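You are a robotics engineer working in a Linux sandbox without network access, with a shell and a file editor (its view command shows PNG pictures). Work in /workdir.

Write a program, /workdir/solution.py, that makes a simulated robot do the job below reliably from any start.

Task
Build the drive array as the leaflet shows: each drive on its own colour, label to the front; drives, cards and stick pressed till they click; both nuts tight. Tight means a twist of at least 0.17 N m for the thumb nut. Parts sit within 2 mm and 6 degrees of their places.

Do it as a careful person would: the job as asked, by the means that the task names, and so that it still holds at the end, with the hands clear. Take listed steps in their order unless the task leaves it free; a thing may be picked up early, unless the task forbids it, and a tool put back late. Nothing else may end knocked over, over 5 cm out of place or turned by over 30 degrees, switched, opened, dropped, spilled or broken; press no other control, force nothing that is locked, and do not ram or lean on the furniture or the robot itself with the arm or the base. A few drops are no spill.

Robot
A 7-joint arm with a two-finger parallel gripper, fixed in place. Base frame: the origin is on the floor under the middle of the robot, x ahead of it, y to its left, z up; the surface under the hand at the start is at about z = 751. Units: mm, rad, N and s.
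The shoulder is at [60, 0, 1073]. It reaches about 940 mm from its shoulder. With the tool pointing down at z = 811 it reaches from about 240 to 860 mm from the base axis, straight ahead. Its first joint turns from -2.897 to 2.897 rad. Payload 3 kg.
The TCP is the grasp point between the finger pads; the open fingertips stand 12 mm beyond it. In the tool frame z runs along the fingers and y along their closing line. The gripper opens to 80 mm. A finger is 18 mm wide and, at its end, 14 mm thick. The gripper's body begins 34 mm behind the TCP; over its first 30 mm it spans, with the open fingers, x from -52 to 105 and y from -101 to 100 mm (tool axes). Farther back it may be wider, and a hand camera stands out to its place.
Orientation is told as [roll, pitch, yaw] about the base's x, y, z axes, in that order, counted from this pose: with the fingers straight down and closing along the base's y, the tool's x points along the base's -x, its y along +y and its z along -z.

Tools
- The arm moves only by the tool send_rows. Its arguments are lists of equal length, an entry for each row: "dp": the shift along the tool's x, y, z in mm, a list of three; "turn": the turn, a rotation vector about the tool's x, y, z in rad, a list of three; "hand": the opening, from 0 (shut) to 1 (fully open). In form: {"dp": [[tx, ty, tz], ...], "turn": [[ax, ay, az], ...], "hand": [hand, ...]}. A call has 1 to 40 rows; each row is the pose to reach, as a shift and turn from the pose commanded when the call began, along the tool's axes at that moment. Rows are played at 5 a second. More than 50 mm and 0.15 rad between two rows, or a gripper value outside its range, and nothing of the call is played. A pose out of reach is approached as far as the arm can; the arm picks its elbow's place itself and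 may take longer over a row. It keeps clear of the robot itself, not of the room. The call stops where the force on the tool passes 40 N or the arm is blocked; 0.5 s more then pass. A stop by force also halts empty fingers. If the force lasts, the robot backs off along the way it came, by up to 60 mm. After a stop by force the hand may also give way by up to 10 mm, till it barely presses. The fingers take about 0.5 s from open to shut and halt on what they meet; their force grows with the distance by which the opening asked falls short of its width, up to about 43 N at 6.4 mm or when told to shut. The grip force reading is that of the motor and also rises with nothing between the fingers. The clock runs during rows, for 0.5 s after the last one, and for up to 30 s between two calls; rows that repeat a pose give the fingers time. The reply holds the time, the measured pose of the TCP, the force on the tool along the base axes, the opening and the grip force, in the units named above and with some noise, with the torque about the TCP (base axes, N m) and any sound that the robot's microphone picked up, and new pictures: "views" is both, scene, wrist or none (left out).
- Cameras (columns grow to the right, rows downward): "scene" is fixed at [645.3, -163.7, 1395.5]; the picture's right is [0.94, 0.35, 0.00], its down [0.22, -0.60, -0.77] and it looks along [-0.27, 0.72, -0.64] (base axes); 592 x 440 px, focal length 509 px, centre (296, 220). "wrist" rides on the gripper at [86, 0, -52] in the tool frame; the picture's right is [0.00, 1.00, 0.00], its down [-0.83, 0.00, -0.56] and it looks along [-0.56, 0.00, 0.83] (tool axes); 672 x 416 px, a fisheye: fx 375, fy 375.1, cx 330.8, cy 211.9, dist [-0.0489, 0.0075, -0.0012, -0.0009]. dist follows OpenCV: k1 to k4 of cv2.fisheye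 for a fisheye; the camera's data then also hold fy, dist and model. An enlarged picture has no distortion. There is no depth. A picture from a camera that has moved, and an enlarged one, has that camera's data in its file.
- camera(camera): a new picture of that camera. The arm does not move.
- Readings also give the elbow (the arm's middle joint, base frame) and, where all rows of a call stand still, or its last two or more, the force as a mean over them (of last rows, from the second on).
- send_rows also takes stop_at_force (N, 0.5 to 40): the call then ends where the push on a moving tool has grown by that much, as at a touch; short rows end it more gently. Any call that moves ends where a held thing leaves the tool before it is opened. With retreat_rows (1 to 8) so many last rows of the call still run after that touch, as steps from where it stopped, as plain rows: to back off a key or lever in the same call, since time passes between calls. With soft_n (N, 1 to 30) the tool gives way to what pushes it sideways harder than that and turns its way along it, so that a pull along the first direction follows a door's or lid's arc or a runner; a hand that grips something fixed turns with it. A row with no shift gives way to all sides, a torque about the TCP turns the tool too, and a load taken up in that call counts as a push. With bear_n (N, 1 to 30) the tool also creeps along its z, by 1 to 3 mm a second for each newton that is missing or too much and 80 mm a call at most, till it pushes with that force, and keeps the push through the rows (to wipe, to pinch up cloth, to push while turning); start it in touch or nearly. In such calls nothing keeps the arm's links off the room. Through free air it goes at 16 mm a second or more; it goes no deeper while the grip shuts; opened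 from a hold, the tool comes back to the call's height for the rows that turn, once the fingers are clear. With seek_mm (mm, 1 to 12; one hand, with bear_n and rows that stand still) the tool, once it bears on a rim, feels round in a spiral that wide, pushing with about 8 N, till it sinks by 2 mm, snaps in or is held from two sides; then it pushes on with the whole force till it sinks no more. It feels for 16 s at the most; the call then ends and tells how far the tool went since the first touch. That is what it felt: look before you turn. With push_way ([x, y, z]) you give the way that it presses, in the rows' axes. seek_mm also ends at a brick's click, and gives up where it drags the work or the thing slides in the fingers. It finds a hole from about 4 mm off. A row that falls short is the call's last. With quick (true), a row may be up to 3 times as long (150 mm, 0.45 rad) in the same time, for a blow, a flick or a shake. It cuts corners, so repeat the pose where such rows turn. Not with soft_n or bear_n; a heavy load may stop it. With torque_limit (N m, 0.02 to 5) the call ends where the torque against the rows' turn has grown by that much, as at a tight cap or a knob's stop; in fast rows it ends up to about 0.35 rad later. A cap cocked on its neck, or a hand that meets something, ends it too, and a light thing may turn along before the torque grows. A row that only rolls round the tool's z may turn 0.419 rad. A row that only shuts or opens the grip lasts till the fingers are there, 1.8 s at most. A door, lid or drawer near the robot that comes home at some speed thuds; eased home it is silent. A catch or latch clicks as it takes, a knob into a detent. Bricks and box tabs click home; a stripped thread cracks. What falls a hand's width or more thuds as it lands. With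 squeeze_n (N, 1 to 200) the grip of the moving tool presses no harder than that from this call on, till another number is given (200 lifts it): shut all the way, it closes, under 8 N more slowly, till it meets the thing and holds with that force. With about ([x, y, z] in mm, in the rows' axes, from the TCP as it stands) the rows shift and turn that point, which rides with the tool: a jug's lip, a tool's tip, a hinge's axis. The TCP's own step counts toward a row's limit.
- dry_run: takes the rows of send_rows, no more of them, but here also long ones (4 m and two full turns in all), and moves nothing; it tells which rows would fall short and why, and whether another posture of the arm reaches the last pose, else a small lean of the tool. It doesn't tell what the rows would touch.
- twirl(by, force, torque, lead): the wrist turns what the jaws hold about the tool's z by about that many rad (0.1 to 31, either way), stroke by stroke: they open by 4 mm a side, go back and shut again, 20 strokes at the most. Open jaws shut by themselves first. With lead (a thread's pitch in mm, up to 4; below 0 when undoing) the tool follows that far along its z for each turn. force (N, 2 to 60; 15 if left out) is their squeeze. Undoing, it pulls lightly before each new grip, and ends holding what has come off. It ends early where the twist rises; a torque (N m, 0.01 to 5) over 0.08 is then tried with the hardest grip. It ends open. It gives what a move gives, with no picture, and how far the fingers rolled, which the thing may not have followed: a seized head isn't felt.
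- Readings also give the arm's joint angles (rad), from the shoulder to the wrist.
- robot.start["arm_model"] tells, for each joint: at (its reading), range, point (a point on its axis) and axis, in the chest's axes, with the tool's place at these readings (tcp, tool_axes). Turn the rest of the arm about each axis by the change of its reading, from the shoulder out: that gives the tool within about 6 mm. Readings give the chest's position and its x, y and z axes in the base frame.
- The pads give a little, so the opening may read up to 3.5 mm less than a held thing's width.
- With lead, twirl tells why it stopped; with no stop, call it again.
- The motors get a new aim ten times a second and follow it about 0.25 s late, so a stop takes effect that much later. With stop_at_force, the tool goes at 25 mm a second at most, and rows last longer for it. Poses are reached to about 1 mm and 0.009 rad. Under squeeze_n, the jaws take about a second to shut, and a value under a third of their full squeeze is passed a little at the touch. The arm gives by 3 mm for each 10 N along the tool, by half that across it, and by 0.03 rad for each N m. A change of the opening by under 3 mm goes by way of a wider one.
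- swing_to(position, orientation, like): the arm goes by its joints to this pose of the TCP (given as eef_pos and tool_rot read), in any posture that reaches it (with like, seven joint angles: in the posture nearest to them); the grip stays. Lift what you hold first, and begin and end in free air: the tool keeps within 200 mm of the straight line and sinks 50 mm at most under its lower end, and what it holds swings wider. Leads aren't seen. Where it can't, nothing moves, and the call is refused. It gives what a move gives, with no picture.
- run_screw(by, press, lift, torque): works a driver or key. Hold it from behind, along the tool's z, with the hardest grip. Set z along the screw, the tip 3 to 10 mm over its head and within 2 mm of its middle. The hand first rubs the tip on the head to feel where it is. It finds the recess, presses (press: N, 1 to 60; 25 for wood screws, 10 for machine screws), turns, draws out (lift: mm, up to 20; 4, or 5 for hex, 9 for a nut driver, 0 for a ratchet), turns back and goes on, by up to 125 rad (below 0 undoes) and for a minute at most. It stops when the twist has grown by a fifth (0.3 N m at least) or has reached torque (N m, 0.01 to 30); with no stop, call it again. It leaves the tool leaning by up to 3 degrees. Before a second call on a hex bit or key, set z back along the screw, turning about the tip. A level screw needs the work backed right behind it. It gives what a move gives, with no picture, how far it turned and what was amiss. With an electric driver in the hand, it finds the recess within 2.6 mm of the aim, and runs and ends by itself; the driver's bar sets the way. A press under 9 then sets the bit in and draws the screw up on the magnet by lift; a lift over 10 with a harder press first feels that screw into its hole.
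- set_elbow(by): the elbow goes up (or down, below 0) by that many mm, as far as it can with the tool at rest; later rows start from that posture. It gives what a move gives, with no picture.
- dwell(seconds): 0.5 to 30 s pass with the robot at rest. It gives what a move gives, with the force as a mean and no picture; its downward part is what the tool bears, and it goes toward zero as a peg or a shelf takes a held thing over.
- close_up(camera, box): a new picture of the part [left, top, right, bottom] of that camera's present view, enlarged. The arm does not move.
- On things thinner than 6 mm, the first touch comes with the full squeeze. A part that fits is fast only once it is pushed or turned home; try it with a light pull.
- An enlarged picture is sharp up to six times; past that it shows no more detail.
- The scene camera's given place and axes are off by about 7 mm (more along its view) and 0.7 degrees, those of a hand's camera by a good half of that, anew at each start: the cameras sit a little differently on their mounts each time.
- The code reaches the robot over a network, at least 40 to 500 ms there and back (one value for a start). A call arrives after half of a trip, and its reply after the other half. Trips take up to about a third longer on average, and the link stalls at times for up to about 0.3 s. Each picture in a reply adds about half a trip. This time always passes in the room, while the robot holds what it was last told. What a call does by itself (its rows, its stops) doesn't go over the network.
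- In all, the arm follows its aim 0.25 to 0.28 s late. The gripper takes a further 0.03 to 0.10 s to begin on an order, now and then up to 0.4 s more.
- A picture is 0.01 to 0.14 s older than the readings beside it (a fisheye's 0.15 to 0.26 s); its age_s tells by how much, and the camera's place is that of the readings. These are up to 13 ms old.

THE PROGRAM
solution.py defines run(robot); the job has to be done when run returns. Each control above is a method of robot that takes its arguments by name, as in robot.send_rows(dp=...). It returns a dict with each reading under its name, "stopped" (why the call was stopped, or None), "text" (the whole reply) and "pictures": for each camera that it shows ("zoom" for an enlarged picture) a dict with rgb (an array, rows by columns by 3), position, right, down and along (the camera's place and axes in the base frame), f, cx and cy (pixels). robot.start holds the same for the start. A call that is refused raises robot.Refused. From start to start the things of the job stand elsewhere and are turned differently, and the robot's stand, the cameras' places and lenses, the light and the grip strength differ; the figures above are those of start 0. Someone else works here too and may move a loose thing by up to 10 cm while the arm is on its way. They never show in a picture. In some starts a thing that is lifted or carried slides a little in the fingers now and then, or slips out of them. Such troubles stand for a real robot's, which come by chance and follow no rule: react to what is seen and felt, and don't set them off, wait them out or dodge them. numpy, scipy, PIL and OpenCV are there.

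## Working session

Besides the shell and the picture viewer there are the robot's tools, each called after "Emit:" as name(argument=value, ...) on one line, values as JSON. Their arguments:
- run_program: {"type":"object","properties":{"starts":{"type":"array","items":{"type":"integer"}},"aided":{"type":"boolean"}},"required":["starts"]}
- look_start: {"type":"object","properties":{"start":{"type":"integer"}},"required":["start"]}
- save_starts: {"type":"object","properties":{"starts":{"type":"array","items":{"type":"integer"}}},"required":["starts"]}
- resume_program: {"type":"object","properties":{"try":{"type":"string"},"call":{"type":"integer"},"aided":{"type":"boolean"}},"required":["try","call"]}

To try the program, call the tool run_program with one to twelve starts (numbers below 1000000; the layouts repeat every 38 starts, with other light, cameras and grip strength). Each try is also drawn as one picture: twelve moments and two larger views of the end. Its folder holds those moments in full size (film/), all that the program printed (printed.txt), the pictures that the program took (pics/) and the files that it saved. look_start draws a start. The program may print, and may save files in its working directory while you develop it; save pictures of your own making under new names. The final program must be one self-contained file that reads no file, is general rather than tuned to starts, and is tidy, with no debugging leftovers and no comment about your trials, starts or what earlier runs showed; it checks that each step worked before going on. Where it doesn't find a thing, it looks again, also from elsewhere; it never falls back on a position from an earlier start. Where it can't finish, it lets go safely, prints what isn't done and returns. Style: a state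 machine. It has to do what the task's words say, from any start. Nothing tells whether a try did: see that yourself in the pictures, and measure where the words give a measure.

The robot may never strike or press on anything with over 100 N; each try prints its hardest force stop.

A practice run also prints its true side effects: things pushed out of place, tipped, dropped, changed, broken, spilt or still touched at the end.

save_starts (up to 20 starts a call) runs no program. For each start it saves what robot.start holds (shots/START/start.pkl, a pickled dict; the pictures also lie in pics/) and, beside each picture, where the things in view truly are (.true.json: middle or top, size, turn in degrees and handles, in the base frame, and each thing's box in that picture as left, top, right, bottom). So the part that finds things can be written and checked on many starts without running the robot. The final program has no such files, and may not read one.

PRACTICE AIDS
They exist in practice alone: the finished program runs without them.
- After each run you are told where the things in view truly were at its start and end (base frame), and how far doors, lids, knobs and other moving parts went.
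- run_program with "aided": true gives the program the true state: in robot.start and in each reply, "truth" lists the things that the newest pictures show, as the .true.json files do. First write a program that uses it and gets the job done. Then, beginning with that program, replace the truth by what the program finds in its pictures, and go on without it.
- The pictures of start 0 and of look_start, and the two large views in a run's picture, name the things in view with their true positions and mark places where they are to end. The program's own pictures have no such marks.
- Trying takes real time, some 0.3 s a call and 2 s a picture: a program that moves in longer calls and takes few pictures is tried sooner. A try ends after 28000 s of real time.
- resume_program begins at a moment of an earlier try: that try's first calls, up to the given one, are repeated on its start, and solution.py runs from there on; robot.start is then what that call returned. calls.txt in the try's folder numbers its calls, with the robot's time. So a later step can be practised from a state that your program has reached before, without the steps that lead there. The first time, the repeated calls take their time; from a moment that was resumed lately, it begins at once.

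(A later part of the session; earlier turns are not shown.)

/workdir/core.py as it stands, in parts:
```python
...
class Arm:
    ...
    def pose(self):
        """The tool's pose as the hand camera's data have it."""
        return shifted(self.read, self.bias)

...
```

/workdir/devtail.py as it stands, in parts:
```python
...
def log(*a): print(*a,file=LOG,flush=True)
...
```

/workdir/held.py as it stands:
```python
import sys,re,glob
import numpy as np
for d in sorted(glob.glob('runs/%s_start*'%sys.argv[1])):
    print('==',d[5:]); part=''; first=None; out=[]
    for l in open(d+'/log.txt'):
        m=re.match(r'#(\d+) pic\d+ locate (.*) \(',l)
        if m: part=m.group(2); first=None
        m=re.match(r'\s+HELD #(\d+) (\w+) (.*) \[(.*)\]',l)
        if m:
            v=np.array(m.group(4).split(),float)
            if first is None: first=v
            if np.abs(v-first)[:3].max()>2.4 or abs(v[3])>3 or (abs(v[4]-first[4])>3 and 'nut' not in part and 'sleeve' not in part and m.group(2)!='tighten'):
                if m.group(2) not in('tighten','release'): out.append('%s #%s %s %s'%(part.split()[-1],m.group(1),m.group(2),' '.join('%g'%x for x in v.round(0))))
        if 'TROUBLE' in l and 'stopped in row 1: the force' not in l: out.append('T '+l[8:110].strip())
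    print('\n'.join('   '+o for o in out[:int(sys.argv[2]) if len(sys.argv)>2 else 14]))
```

Emit:
run_program(starts=[30,2,16,24,34,21,7,10], aided=true)

```text
start 30: the program ran to its end; ended at 2154 s after 836 calls; force stops 0; side effects: none; picture: runs/029_start30/film.png
truly, at the start (base frame, mm): array chassis middle [478.0, 390.0, 826.0], turned 36.0 degrees; guide comb middle [235.0, 685.0, 782.0], turned 145.0 degrees; long sleeve middle [237.0, 602.0, 780.0], turned -98.0 degrees; guide comb middle [54.0, 644.0, 782.0], turned 110.0 degrees; long sleeve middle [354.0, 426.0, 780.0], turned 95.0 degrees; top plate middle [177.0, 460.0, 762.0], turned -142.0 degrees; black fan middle [621.0, 127.0, 782.0], turned -139.0 degrees; white dust filter middle [726.0, 249.0, 788.0], turned -47.0 degrees; purple cache battery middle [481.0, 100.0, 773.0], turned 152.0 degrees; red array drive middle [357.0, 556.0, 813.0], turned -62.0 degrees; yellow array drive middle [304.0, 528.0, 813.0], turned -62.0 degrees; green array drive middle [384.0, 571.0, 813.0], turned -62.0 degrees; blue array drive middle [331.0, 542.0, 813.0], turned -62.0 degrees; thumb nut middle [78.0, 498.0, 762.0], turned 45.0 degrees; thumb nut middle [351.0, 219.0, 762.0], turned -172.0 degrees; red controller card middle [646.0, 299.0, 790.0], turned -47.0 degrees
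truly, at the end (base frame, mm): array chassis middle [476.0, 389.0, 826.0], turned 35.0 degrees; guide comb middle [442.0, 365.0, 796.0], turned -145.0 degrees; long sleeve middle [441.0, 364.0, 854.0], turned 101.0 degrees; guide comb middle [510.0, 413.0, 796.0], turned 35.0 degrees; top plate middle [476.0, 388.0, 893.0], turned 35.0 degrees; black fan middle [532.0, 446.0, 796.0], turned -145.0 degrees; white dust filter middle [558.0, 464.0, 796.0], turned 35.0 degrees; purple cache battery middle [410.0, 296.0, 787.0], turned 35.0 degrees; red array drive middle [497.0, 360.0, 827.0], turned 35.0 degrees; yellow array drive middle [483.0, 379.0, 827.0], turned 35.0 degrees; green array drive middle [469.0, 399.0, 827.0], turned 34.0 degrees; blue array drive middle [456.0, 418.0, 827.0], turned 35.0 degrees; thumb nut middle [441.0, 364.0, 897.0], turned 74.0 degrees; thumb nut middle [512.0, 414.0, 897.0], turned -121.0 degrees; red controller card middle [414.0, 346.0, 799.0], turned 35.0 degrees; teal memory module middle [374.0, 346.0, 781.0], turned 36.0 degrees
The drive array is built.
done 17 real 2442s

start 2: the program ran to its end; ended at 2182 s after 922 calls; force stops 0; side effects: none; picture: runs/029_start2/film.png
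truly, at the start (base frame, mm): array chassis middle [672.0, 93.0, 826.0], turned -91.0 degrees; guide comb middle [681.0, 488.0, 782.0], turned 154.0 degrees; long sleeve middle [752.0, 435.0, 780.0], turned 122.0 degrees; guide comb middle [500.0, 371.0, 782.0], turned -50.0 degrees; long sleeve middle [681.0, 585.0, 779.0], turned -128.0 degrees; top plate middle [481.0, 242.0, 762.0], turned 110.0 degrees; black fan middle [537.0, -29.0, 782.0], turned 45.0 degrees; white dust filter middle [696.0, -168.0, 788.0], turned -84.0 degrees; purple cache battery middle [524.0, 84.0, 773.0], turned -148.0 degrees; red array drive middle [663.0, 320.0, 813.0], turned -71.0 degrees; yellow array drive middle [606.0, 300.0, 813.0], turned -71.0 degrees; green array drive middle [691.0, 330.0, 813.0], turned -71.0 degrees; blue array drive middle [635.0, 310.0, 813.0], turned -71.0 degrees; thumb nut middle [465.0, -3.0, 762.0], turned 45.0 degrees; thumb nut middle [781.0, 113.0, 762.0], turned -11.0 degrees; red controller card middle [661.0, -81.0, 790.0], turned -84.0 degrees
truly, at the end (base frame, mm): array chassis middle [672.0, 92.0, 826.0], turned -91.0 degrees; guide comb middle [671.0, 51.0, 796.0], turned -91.0 degrees; guide comb middle [673.0, 134.0, 796.0], turned 89.0 degrees; long sleeve middle [681.0, 585.0, 779.0], turned -128.0 degrees; top plate middle [672.0, 93.0, 892.0], turned -91.0 degrees; black fan middle [685.0, 13.0, 796.0], turned -91.0 degrees; white dust filter middle [684.0, -18.0, 796.0], turned -91.0 degrees; purple cache battery middle [636.0, 201.0, 787.0], turned 89.0 degrees; red array drive middle [636.0, 93.0, 827.0], turned -91.0 degrees; yellow array drive middle [660.0, 93.0, 827.0], turned -91.0 degrees; green array drive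 middle [684.0, 92.0, 827.0], turned -91.0 degrees; blue array drive middle [708.0, 92.0, 827.0], turned -91.0 degrees; thumb nut middle [673.0, 136.0, 897.0], turned 60.0 degrees; thumb nut middle [671.0, 49.0, 896.0], turned -151.0 degrees; red controller card middle [674.0, 169.0, 799.0], turned -91.0 degrees; orange boot stick middle [622.0, -2.0, 790.0], turned -91.0 degrees
memory card: it is not at its seat
memory card: it was not found
memory card: it was not found
memory card: it was not found
memory card: it was not found
memory card: it was not found
Not done: memory card, red controller card, dust filter, orange stick, fan, first comb, second comb, first sleeve, second sleeve, green drive, blue drive, yellow drive, red drive, top plate, first thumb nut, second thumb nut
second sleeve: the hand has no room for it
second sleeve: the hand has no room for it
second sleeve: the hand has no room for it
second sleeve: the hand has no room for it
second sleeve: the hand has no room for it
Not done: second sleeve, green drive, blue drive, yellow drive, red drive, top plate, first thumb nut, second thumb nut
The drive array is built.
done 15 real 2350s

start 16: the program ran to its end; ended at 2109 s after 855 calls; force stops 0; side effects: none; picture: runs/029_start16/film.png
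truly, at the start (base frame, mm): array chassis middle [344.0, 503.0, 826.0], turned 25.0 degrees; guide comb middle [144.0, 747.0, 782.0], turned 45.0 degrees; long sleeve middle [273.0, 782.0, 780.0], turned -122.0 degrees; guide comb middle [-79.0, 646.0, 782.0], turned -172.0 degrees; long sleeve middle [72.0, 794.0, 780.0], turned -45.0 degrees; top plate middle [53.0, 698.0, 762.0], turned 44.0 degrees; black fan middle [349.0, 219.0, 782.0], turned -110.0 degrees; white dust filter middle [546.0, 322.0, 788.0], turned -56.0 degrees; purple cache battery middle [392.0, 268.0, 773.0], turned -89.0 degrees; red array drive middle [251.0, 682.0, 813.0], turned -51.0 degrees; yellow array drive middle [204.0, 644.0, 813.0], turned -51.0 degrees; green array drive middle [274.0, 701.0, 813.0], turned -51.0 degrees; blue array drive middle [228.0, 663.0, 813.0], turned -51.0 degrees; thumb nut middle [171.0, 395.0, 762.0], turned -148.0 degrees; thumb nut middle [434.0, 202.0, 762.0], turned 137.0 degrees; red controller card middle [474.0, 383.0, 790.0], turned -56.0 degrees
truly, at the end (base frame, mm): array chassis middle [344.0, 503.0, 826.0], turned 25.0 degrees; guide comb middle [382.0, 520.0, 796.0], turned 25.0 degrees; guide comb middle [306.0, 485.0, 796.0], turned -155.0 degrees; long sleeve middle [304.0, 485.0, 854.0], turned 177.0 degrees; top plate middle [345.0, 503.0, 893.0], turned 25.0 degrees; black fan middle [410.0, 549.0, 796.0], turned -155.0 degrees; white dust filter middle [439.0, 563.0, 796.0], turned -155.0 degrees; purple cache battery middle [430.0, 273.0, 769.0], turned -80.0 degrees; red array drive middle [359.0, 470.0, 827.0], turned 25.0 degrees; green array drive middle [339.0, 514.0, 827.0], turned 25.0 degrees; blue array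 drive middle [329.0, 535.0, 827.0], turned 25.0 degrees; thumb nut middle [305.0, 485.0, 897.0], turned 89.0 degrees; thumb nut middle [383.0, 521.0, 897.0], turned -176.0 degrees; red controller card middle [274.0, 471.0, 799.0], turned 25.0 degrees; teal memory module middle [236.0, 479.0, 781.0], turned -155.0 degrees; orange boot stick middle [450.0, 499.0, 790.0], turned 25.0 degrees
purple battery: it has left the fingers
purple battery: it was not found
purple battery: it was not found
purple battery: it was not found
purple battery: it was not found
Not done: purple battery, red controller card, dust filter, orange stick, fan, first comb, second comb, first sleeve, second sleeve, green drive, blue drive, yellow drive, red drive, top plate, first thumb nut, second thumb nut
The drive array is built.
done 16 real 2268s

start 24: the program ran to its end; ended at 2338 s after 924 calls; force stops 0; side effects: none; picture: runs/029_start24/film.png
truly, at the start (base frame, mm): array chassis middle [436.0, 502.0, 826.0], turned 62.0 degrees; guide comb middle [204.0, 838.0, 782.0], turned -137.0 degrees; long sleeve middle [306.0, 592.0, 780.0], turned -26.0 degrees; guide comb middle [85.0, 752.0, 782.0], turned 41.0 degrees; long sleeve middle [406.0, 673.0, 780.0], turned 152.0 degrees; top plate middle [173.0, 552.0, 762.0], turned -27.0 degrees; black fan middle [571.0, 237.0, 782.0], turned 32.0 degrees; white dust filter middle [680.0, 337.0, 788.0], turned -49.0 degrees; purple cache battery middle [350.0, 297.0, 773.0], turned 159.0 degrees; red array drive middle [269.0, 711.0, 813.0], turned -52.0 degrees; yellow array drive middle [222.0, 674.0, 813.0], turned -52.0 degrees; green array drive middle [293.0, 730.0, 813.0], turned -52.0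 degrees; blue array drive middle [246.0, 693.0, 813.0], turned -52.0 degrees; thumb nut middle [16.0, 617.0, 762.0], turned 41.0 degrees; thumb nut middle [441.0, 223.0, 762.0], turned 116.0 degrees; red controller card middle [601.0, 389.0, 790.0], turned -49.0 degrees
truly, at the end (base frame, mm): array chassis middle [436.0, 501.0, 826.0], turned 61.0 degrees; guide comb middle [416.0, 464.0, 796.0], turned -119.0 degrees; long sleeve middle [415.0, 463.0, 854.0], turned -142.0 degrees; guide comb middle [141.0, 690.0, 800.0], turned 42.0 degrees; top plate middle [436.0, 501.0, 892.0], turned -118.0 degrees; black fan middle [462.0, 577.0, 796.0], turned 61.0 degrees; white dust filter middle [477.0, 606.0, 796.0], turned -119.0 degrees; purple cache battery middle [417.0, 389.0, 787.0], turned 61.0 degrees; red array drive middle [467.0, 484.0, 827.0], turned 61.0 degrees; yellow array drive middle [446.0, 495.0, 827.0], turned 61.0 degrees; green array drive middle [425.0, 507.0, 827.0], turned 62.0 degrees; blue array drive middle [404.0, 518.0, 827.0], turned 61.0 degrees; thumb nut middle [457.0, 539.0, 896.0], turned 123.0 degrees; thumb nut middle [415.0, 463.0, 897.0], turned 14.0 degrees; red controller card middle [399.0, 435.0, 799.0], turned 61.0 degrees; teal memory module middle [363.0, 418.0, 781.0], turned 62.0 degrees
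second comb: it has left the fingers
second comb: it was not found
second comb: it was not found
second comb: it was not found
second comb: it was not found
Not done: second comb, first sleeve, second sleeve, green drive, blue drive, yellow drive, red drive, top plate, first thumb nut, second thumb nut
second sleeve: it does not go in
second sleeve: it does not go in
second sleeve: it is not at its seat
second sleeve: it was not found
second sleeve: it was not found
Not done: second sleeve, green drive, blue drive, yellow drive, red drive, top plate, first thumb nut, second thumb nut
The drive array is built.
done 15 real 2405s

start 34: the program ran to its end; ended at 1890 s after 984 calls; force stops 1, the hardest at 42 N; side effects: none; picture: runs/029_start34/film.png
truly, at the start (base frame, mm): array chassis middle [306.0, 487.0, 826.0], turned -157.0 degrees; guide comb middle [222.0, 618.0, 782.0], turned 138.0 degrees; long sleeve middle [183.0, 367.0, 780.0], turned 143.0 degrees; guide comb middle [-20.0, 769.0, 782.0], turned -100.0 degrees; long sleeve middle [92.0, 458.0, 780.0], turned -16.0 degrees; top plate middle [66.0, 552.0, 762.0], turned 137.0 degrees; black fan middle [298.0, 263.0, 782.0], turned -60.0 degrees; white dust filter middle [528.0, 333.0, 788.0], turned -41.0 degrees; purple cache battery middle [169.0, 321.0, 773.0], turned -11.0 degrees; red array drive middle [144.0, 733.0, 813.0], turned -72.0 degrees; yellow array drive middle [87.0, 715.0, 813.0], turned -72.0 degrees; green array drive middle [172.0, 742.0, 813.0], turned -72.0 degrees; blue array drive middle [115.0, 724.0, 813.0], turned -72.0 degrees; thumb nut middle [228.0, 307.0, 762.0], turned -153.0 degrees; thumb nut middle [394.0, 274.0, 762.0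], turned -160.0 degrees; red controller card middle [442.0, 374.0, 790.0], turned -41.0 degrees
truly, at the end (base frame, mm): array chassis middle [306.0, 486.0, 826.0], turned -157.0 degrees; guide comb middle [344.0, 502.0, 796.0], turned 24.0 degrees; long sleeve middle [345.0, 503.0, 855.0], turned 1.0 degrees; guide comb middle [268.0, 469.0, 796.0], turned -157.0 degrees; long sleeve middle [266.0, 469.0, 855.0], turned -104.0 degrees; top plate middle [91.0, 562.0, 762.0], turned 0.0 degrees; black fan middle [239.0, 442.0, 796.0], turned 24.0 degrees; white dust filter middle [209.0, 429.0, 796.0], turned -157.0 degrees; purple cache battery middle [390.0, 564.0, 787.0], turned 24.0 degrees; red array drive middle [291.0, 519.0, 827.0], turned -156.0 degrees; yellow array drive middle [301.0, 497.0, 827.0], turned -156.0 degrees; green array drive middle [311.0, 475.0, 827.0], turned -156.0 degrees; blue array drive middle [308.0, 453.0, 851.0], turned -135.0 degrees; thumb nut middle [94.0, 560.0, 782.0], turned 146.0 degrees; thumb nut middle [346.0, 503.0, 903.0], turned 102.0 degrees; red controller card middle [376.0, 516.0, 798.0], turned -157.0 degrees
first comb: it has left the fingers
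blue drive: the fingers caught on something
blue drive: it was not found
blue drive: it was not found
blue drive: it was not found
blue drive: it was not found
Not done: blue drive, yellow drive, red drive, top plate, first thumb nut, second thumb nut
top plate: it does not go in
top plate: it does not go in
top plate: it does not go in
top plate: it does not go in
top plate: it does not go in
Not done: top plate, first thumb nut, second thumb nut
first thumb nut: it has not come tight
first thumb nut: it is not at its seat
second thumb nut: it does not go in
second thumb nut: it does not go in
second thumb nut: it does not go in
Not done: first thumb nut, second thumb nut
done 13 real 2040s

start 21: the program ran to its end; ended at 2558 s after 1090 calls; force stops 3, the hardest at 43 N; side effects: none; picture: runs/029_start21/film.png
truly, at the start (base frame, mm): array chassis middle [340.0, 420.0, 826.0], turned 147.0 degrees; guide comb middle [108.0, 735.0, 782.0], turned 129.0 degrees; long sleeve middle [43.0, 586.0, 780.0], turned 83.0 degrees; guide comb middle [-8.0, 619.0, 782.0], turned -22.0 degrees; long sleeve middle [131.0, 827.0, 780.0], turned 134.0 degrees; top plate middle [83.0, 406.0, 762.0], turned 60.0 degrees; black fan middle [469.0, 508.0, 782.0], turned 97.0 degrees; white dust filter middle [603.0, 285.0, 788.0], turned -37.0 degrees; purple cache battery middle [406.0, 110.0, 773.0], turned -149.0 degrees; red array drive middle [200.0, 633.0, 813.0], turned -32.0 degrees; yellow array drive middle [167.0, 582.0, 813.0], turned -32.0 degrees; green array drive middle [216.0, 658.0, 813.0], turned -32.0 degrees; blue array drive middle [183.0, 607.0, 813.0], turned -32.0 degrees; thumb nut middle [222.0, 303.0, 762.0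], turned -3.0 degrees; thumb nut middle [472.0, 166.0, 762.0], turned 30.0 degrees; red controller card middle [515.0, 320.0, 790.0], turned -37.0 degrees
truly, at the end (base frame, mm): array chassis middle [340.0, 420.0, 826.0], turned 147.0 degrees; guide comb middle [305.0, 443.0, 796.0], turned 147.0 degrees; long sleeve middle [377.0, 397.0, 855.0], turned 82.0 degrees; guide comb middle [376.0, 398.0, 796.0], turned -33.0 degrees; long sleeve middle [304.0, 444.0, 855.0], turned -99.0 degrees; top plate middle [71.0, 456.0, 762.0], turned -180.0 degrees; black fan middle [266.0, 452.0, 796.0], turned -33.0 degrees; white dust filter middle [239.0, 469.0, 796.0], turned 147.0 degrees; purple cache battery middle [452.0, 394.0, 787.0], turned -33.0 degrees; red array drive middle [321.0, 390.0, 827.0], turned -32.0 degrees; yellow array drive middle [334.0, 411.0, 827.0], turned -32.0 degrees; green array drive middle [357.0, 427.0, 850.0], turned -35.0 degrees; blue array drive middle [360.0, 451.0, 827.0], turned -32.0 degrees; thumb nut middle [222.0, 303.0, 762.0], turned -3.0 degrees; thumb nut middle [377.0, 397.0, 898.0], turned 32.0 degrees; red controller card middle [405.0, 380.0, 800.0], turned 148.0 degrees
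second sleeve: it has left the fingers
green drive: it does not go in
green drive: it does not go in
green drive: it is not at its seat
green drive: it was not found
green drive: it was not found
green drive: it was not found
green drive: it was not found
green drive: it was not found
Not done: green drive, yellow drive, red drive, top plate, first thumb nut, second thumb nut
red drive: the chassis is not where it was
red drive: the chassis is not where it was
top plate: the chassis is not where it was
top plate: it does not go in
top plate: it does not go in
top plate: it does not go in
top plate: it does not go in
Not done: top plate, first thumb nut, second thumb nut
first thumb nut: the chassis is not where it was
first thumb nut: the chassis is not where it was
first thumb nut: the chassis is not where it was
first thumb nut: it has not come tight
first thumb nut: it has not come tight
Not done: first thumb nut, second thumb nut
done 13 real 2759s

start 7: the program ran to its end; ended at 2262 s after 845 calls; force stops 1, the hardest at 40 N; side effects: none; picture: runs/029_start7/film.png
truly, at the start (base frame, mm): array chassis middle [519.0, -51.0, 826.0], turned -84.0 degrees; guide comb middle [643.0, 128.0, 782.0], turned -176.0 degrees; long sleeve middle [370.0, -24.0, 780.0], turned -9.0 degrees; guide comb middle [595.0, 347.0, 782.0], turned -14.0 degrees; long sleeve middle [473.0, 376.0, 780.0], turned 169.0 degrees; top plate middle [354.0, 215.0, 762.0], turned -166.0 degrees; black fan middle [342.0, -106.0, 782.0], turned 44.0 degrees; white dust filter middle [535.0, -339.0, 788.0], turned -99.0 degrees; purple cache battery middle [327.0, -342.0, 773.0], turned -108.0 degrees; red array drive middle [527.0, 165.0, 813.0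], turned -102.0 degrees; yellow array drive middle [468.0, 177.0, 813.0], turned -102.0 degrees; green array drive middle [556.0, 159.0, 813.0], turned -102.0 degrees; blue array drive middle [498.0, 171.0, 813.0], turned -102.0 degrees; thumb nut middle [354.0, 40.0, 762.0], turned -9.0 degrees; thumb nut middle [385.0, 89.0, 762.0], turned 176.0 degrees; red controller card middle [525.0, -245.0, 790.0], turned -99.0 degrees
truly, at the end (base frame, mm): array chassis middle [518.0, -51.0, 826.0], turned -84.0 degrees; guide comb middle [514.0, -10.0, 796.0], turned 96.0 degrees; guide comb middle [523.0, -92.0, 796.0], turned -84.0 degrees; long sleeve middle [523.0, -94.0, 854.0], turned 81.0 degrees; top plate middle [519.0, -51.0, 893.0], turned 96.0 degrees; black fan middle [541.0, -128.0, 796.0], turned -84.0 degrees; white dust filter middle [544.0, -160.0, 796.0], turned 96.0 degrees; purple cache battery middle [470.0, 53.0, 787.0], turned 96.0 degrees; red array drive middle [483.0, -55.0, 827.0], turned -84.0 degrees; yellow array drive middle [506.0, -52.0, 827.0], turned -84.0 degrees; green array drive middle [530.0, -50.0, 827.0], turned -84.0 degrees; blue array drive middle [554.0, -47.0, 827.0], turned -84.0 degrees; thumb nut middle [523.0, -94.0, 897.0], turned -37.0 degrees; thumb nut middle [514.0, -8.0, 897.0], turned 143.0 degrees; red controller card middle [510.0, 25.0, 798.0], turned -84.0 degrees; teal memory module middle [531.0, 59.0, 781.0], turned 96.0 degrees
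The drive array is built.
done 17 real 2353s

start 10: the program ran to its end; ended at 2426 s after 910 calls; force stops 0; side effects: none; picture: runs/029_start10/film.png
truly, at the start (base frame, mm): array chassis middle [384.0, 415.0, 826.0], turned -45.0 degrees; guide comb middle [17.0, 611.0, 782.0], turned 52.0 degrees; long sleeve middle [175.0, 638.0, 780.0], turned 145.0 degrees; guide comb middle [91.0, 650.0, 782.0], turned 158.0 degrees; long sleeve middle [119.0, 591.0, 780.0], turned -21.0 degrees; top plate middle [115.0, 468.0, 762.0], turned -34.0 degrees; black fan middle [295.0, 233.0, 782.0], turned 138.0 degrees; white dust filter middle [599.0, 219.0, 788.0], turned -52.0 degrees; purple cache battery middle [449.0, 162.0, 773.0], turned 16.0 degrees; red array drive middle [264.0, 570.0, 813.0], turned -41.0 degrees; yellow array drive middle [225.0, 525.0, 813.0], turned -41.0 degrees; green array drive middle [284.0, 592.0, 813.0], turned -41.0 degrees; blue array drive middle [244.0, 547.0, 813.0], turned -41.0 degrees; thumb nut middle [208.0, 350.0, 762.0], turned 132.0 degrees; thumb nut middle [408.0, 533.0, 762.0], turned -67.0 degrees; red controller card middle [523.0, 275.0, 790.0], turned -52.0 degrees
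truly, at the end (base frame, mm): array chassis middle [383.0, 414.0, 826.0], turned -45.0 degrees; guide comb middle [354.0, 444.0, 796.0], turned 135.0 degrees; long sleeve middle [413.0, 383.0, 854.0], turned -158.0 degrees; guide comb middle [412.0, 385.0, 796.0], turned -45.0 degrees; long sleeve middle [353.0, 445.0, 854.0], turned 112.0 degrees; top plate middle [383.0, 414.0, 893.0], turned 135.0 degrees; black fan middle [449.0, 369.0, 796.0], turned 135.0 degrees; white dust filter middle [471.0, 346.0, 796.0], turned 135.0 degrees; purple cache battery middle [280.0, 464.0, 787.0], turned -45.0 degrees; red array drive middle [357.0, 389.0, 827.0], turned -45.0 degrees; yellow array drive middle [374.0, 406.0, 827.0], turned -45.0 degrees; green array drive middle [391.0, 423.0, 827.0], turned -45.0 degrees; blue array drive middle [408.0, 440.0, 827.0], turned -45.0 degrees; thumb nut middle [352.0, 445.0, 897.0], turned 57.0 degrees; thumb nut middle [414.0, 384.0, 897.0], turned -78.0 degrees; red controller card middle [328.0, 469.0, 798.0], turned -45.0 degrees
top plate: it has left the fingers
second thumb nut: it has left the fingers
second thumb nut: it is not where it was
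second thumb nut: the hand has no room for it
The drive array is built.
done 17 real 2419s
```

```bash
cd /workdir; python3 held.py 029 12 | cut -c1-110 | grep -v "Not done\|not found"
```

```text
== 029_start10
   comb #304 carry 2 -0 0 6 -0
   comb #343 carry 3 0 -0 5 0
   T top plate: it has left the fingers
   T second thumb nut: it has left the fingers
   T second thumb nut: it is not where it was
   T second thumb nut: the hand has no room for it
   T The drive array is built.
== 029_start16
   T purple battery: it has left the fingers
   card #238 insert -5 -0 2 4 -1
   comb #421 carry 3 0 0 16 0
   T The drive array is built.
== 029_start2
   T memory card: it is not at its seat
   comb #415 carry 3 0 1 9 -0
   sleeve #495 carry 0 -0 -0 27 20
   T second sleeve: the hand has no room for it
   T second sleeve: the hand has no room for it
   T second sleeve: the hand has no room for it
== 029_start21
   card #157 insert -4 1 2 2 0
   fan #254 carry 1 -0 2 18 -0
   comb #305 park 2 0 -0 0 0
   T second sleeve: it has left the fingers
   drive #539 align 0 2 -0 1 0
   drive #547 insert -0 3 3 3 0
   drive #548 insert -3 3 3 6 1
   drive #549 insert -3 5 4 7 0
   T green drive: it does not go in
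   drive #552 carry -1 4 0 5 0
   drive #558 align -1 4 0 4 -0
   T green drive: it does not go in
== 029_start24
   card #148 align -4 0 0 6 -0
   card #157 insert -4 -0 1 4 -0
   T second comb: it has left the fingers
   T second sleeve: it does not go in
   T second sleeve: it does not go in
   T second sleeve: it is not at its seat
== 029_start30
   comb #302 carry 2 0 1 6 0
   comb #356 carry 3 -8 1 10 -0
   comb #361 park 2 1 -1 0 -0
   T The drive array is built.
== 029_start34
   card #157 insert -4 0 1 4 0
   filter #205 insert 0 0 1 4 -0
   T first comb: it has left the fingers
   sleeve #494 align -0 1 1 0 22
   drive #586 insert 0 3 1 4 0
   T blue drive: the fingers caught on something
   T top plate: it does not go in
== 029_start7
   card #156 insert -4 1 1 6 -1
   comb #313 park 3 1 -1 1 0
   T The drive array is built.
```

```bash
cd /workdir && cat > ev.sh <<'EOF'
#!/bin/bash
# ev.sh run pattern [before] [after] [nth]: log lines round an event
n=$(grep -n "$2" /workdir/runs/$1/log.txt | sed -n "${5:-1}p" | cut -d: -f1)
sed -n "$((n-${3:-8})),$((n+${4:-4}))p" /workdir/runs/$1/log.txt | sed -e "s/{'stop_at_force': \([0-9]*\)[0-9.]*}/<\1/" -e "s/{'bear_n': \([0-9.]*\)[^}]*}/seek\1/" -e 's/send_ //' -e 's/, / /g' -e 's/  */ /g' -e 's/\[ /[/g' -e 's/ \]/]/g' -e 's/ t[0-9]* F/ F/' -e 's/ pic[0-9]*//' -e 's/; the commanded pose.*//' -e 's/the tool went since the first touch/went/' | { [ -n "$Q" ] && cat || sed -e 's/Q \[[^]]*\] //'; } | grep -v '^   at\|^ at ' | cut -c1-${W:-150}
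EOF
chmod +x ev.sh; for x in "10 left 1" "10 left 2" "16 left 1" "21 left 1" "24 left 1" "34 left 1"; do set -- $x; echo "== $1"; ./ev.sh 029_start$1 "TROUBLE.*has left" 7 4 $3 | grep -v "^ #[0-9]* [38] F"; done
```

```text
== 10
 HELD #629k top plate [-0.6 -0.5 0.7 0. 0.4]
#630 carry (1600s)
 #631 11 <8 F [0.4 0.1 -0.2] o 0.0 stopped in row 3: the held thing left the tool
TROUBLE top plate: it has left the fingers
#631 lost (1601s)
#632 search (1602s)
== 10
 HELD #767k thumb nut [-0.1 0.2 0.7 0. -4.2]
#768 carry (2050s)
 TRUTH #769 carry thumb nut [411. 528. 762.] -79.0 0
 #769 11 <8 F [1.0 0.1 -0.3] o 0.0 stopped in row 5: the held thing left the tool
TROUBLE second thumb nut: it has left the fingers
#769 lost (2052s)
#770 search (2052s)
#792 choose (2081s)
== 16
 HELD #117k purple cache battery [0.3 0.6 0.4 0. 0.1]
#118 carry (367s)
 TRUTH #119 carry purple cache battery [430. 273. 769.] -80.0 90
 #119 11 <8 F [0.7 0.0 0.1] o 0.0 stopped in row 5: the held thing left the tool
TROUBLE purple battery: it has left the fingers
#119 lost (370s)
#120 search (371s)
== 21
 HELD #454k long sleeve [-0.3 -0.2 0.5 1. -78.]
#455 carry (1130s)
 TRUTH #456 carry long sleeve [131. 828. 780.] 151.0 0
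 #456 11 <8 F [0.3 0.0 -0.2] o 0.0 heard: thud
TROUBLE second sleeve: it has left the fingers
#456 lost (1136s)
 #457 5 F [-0.28 -0.08 0.12] o 0.0 stopped in row 1: the held thing left the tool
#457 search (1136s)
== 24
 HELD #354k guide comb [2.4 5.9 -23. 1. 0.5]
#355 carry (884s)
 TRUTH #356 carry guide comb [141. 690. 800.] 42.0 90
 #356 11 <8 F [0.1 0.6 -0.4] o 0.2 heard: thud | stopped in row 11: the held thing left the tool
TROUBLE second comb: it has left the fingers
#356 lost (888s)
#357 search (889s)
== 34
 HELD #299k guide comb [2.7 -1.8 -8.5 0. 0.3]
#300 carry (765s)
 TRUTH #302 carry guide comb [222. 615. 782.] 143.0 0
 #302 swing 0 F [1.9 -0.5 0.1] o 0.1 heard: thud | stopped: the held thing left the tool
TROUBLE first comb: it has left the fingers
#302 lost (772s)
#303 search (772s)
```

```bash
cd /workdir && ls && wc -l src/*
```

```text
ba.py
build.sh
chk.py
core.py
dev.py
dev.sh
devlib.py
devtail.py
ed.py
ev.sh
geo.py
held.py
lg.sh
lib0.py
lint.py
mont.py
moved.py
pics
plot.py
probe1.py
runs
seg.sh
shots
showfit.py
sn.py
solution.py
src
start0
t1.py
t10.py
t11.py
t12.py
t13.py
t14.py
t15.py
t16.py
t17.py
t18.py
t19.py
t2.py
t20.py
t21.py
t22.py
t23.py
t24.py
t3.py
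t4.py
t5.py
t6.py
t7.py
t8.py
t9.py
tail.py
tail_survey.py
tmp
    86 src/10_head.py
   229 src/20_models.py
   227 src/30_vision.py
   155 src/35_finder.py
   221 src/40_arm.py
   144 src/50_room.py
   259 src/55_parts.py
   364 src/60_sight.py
   427 src/70_job.py
  2112 total
```

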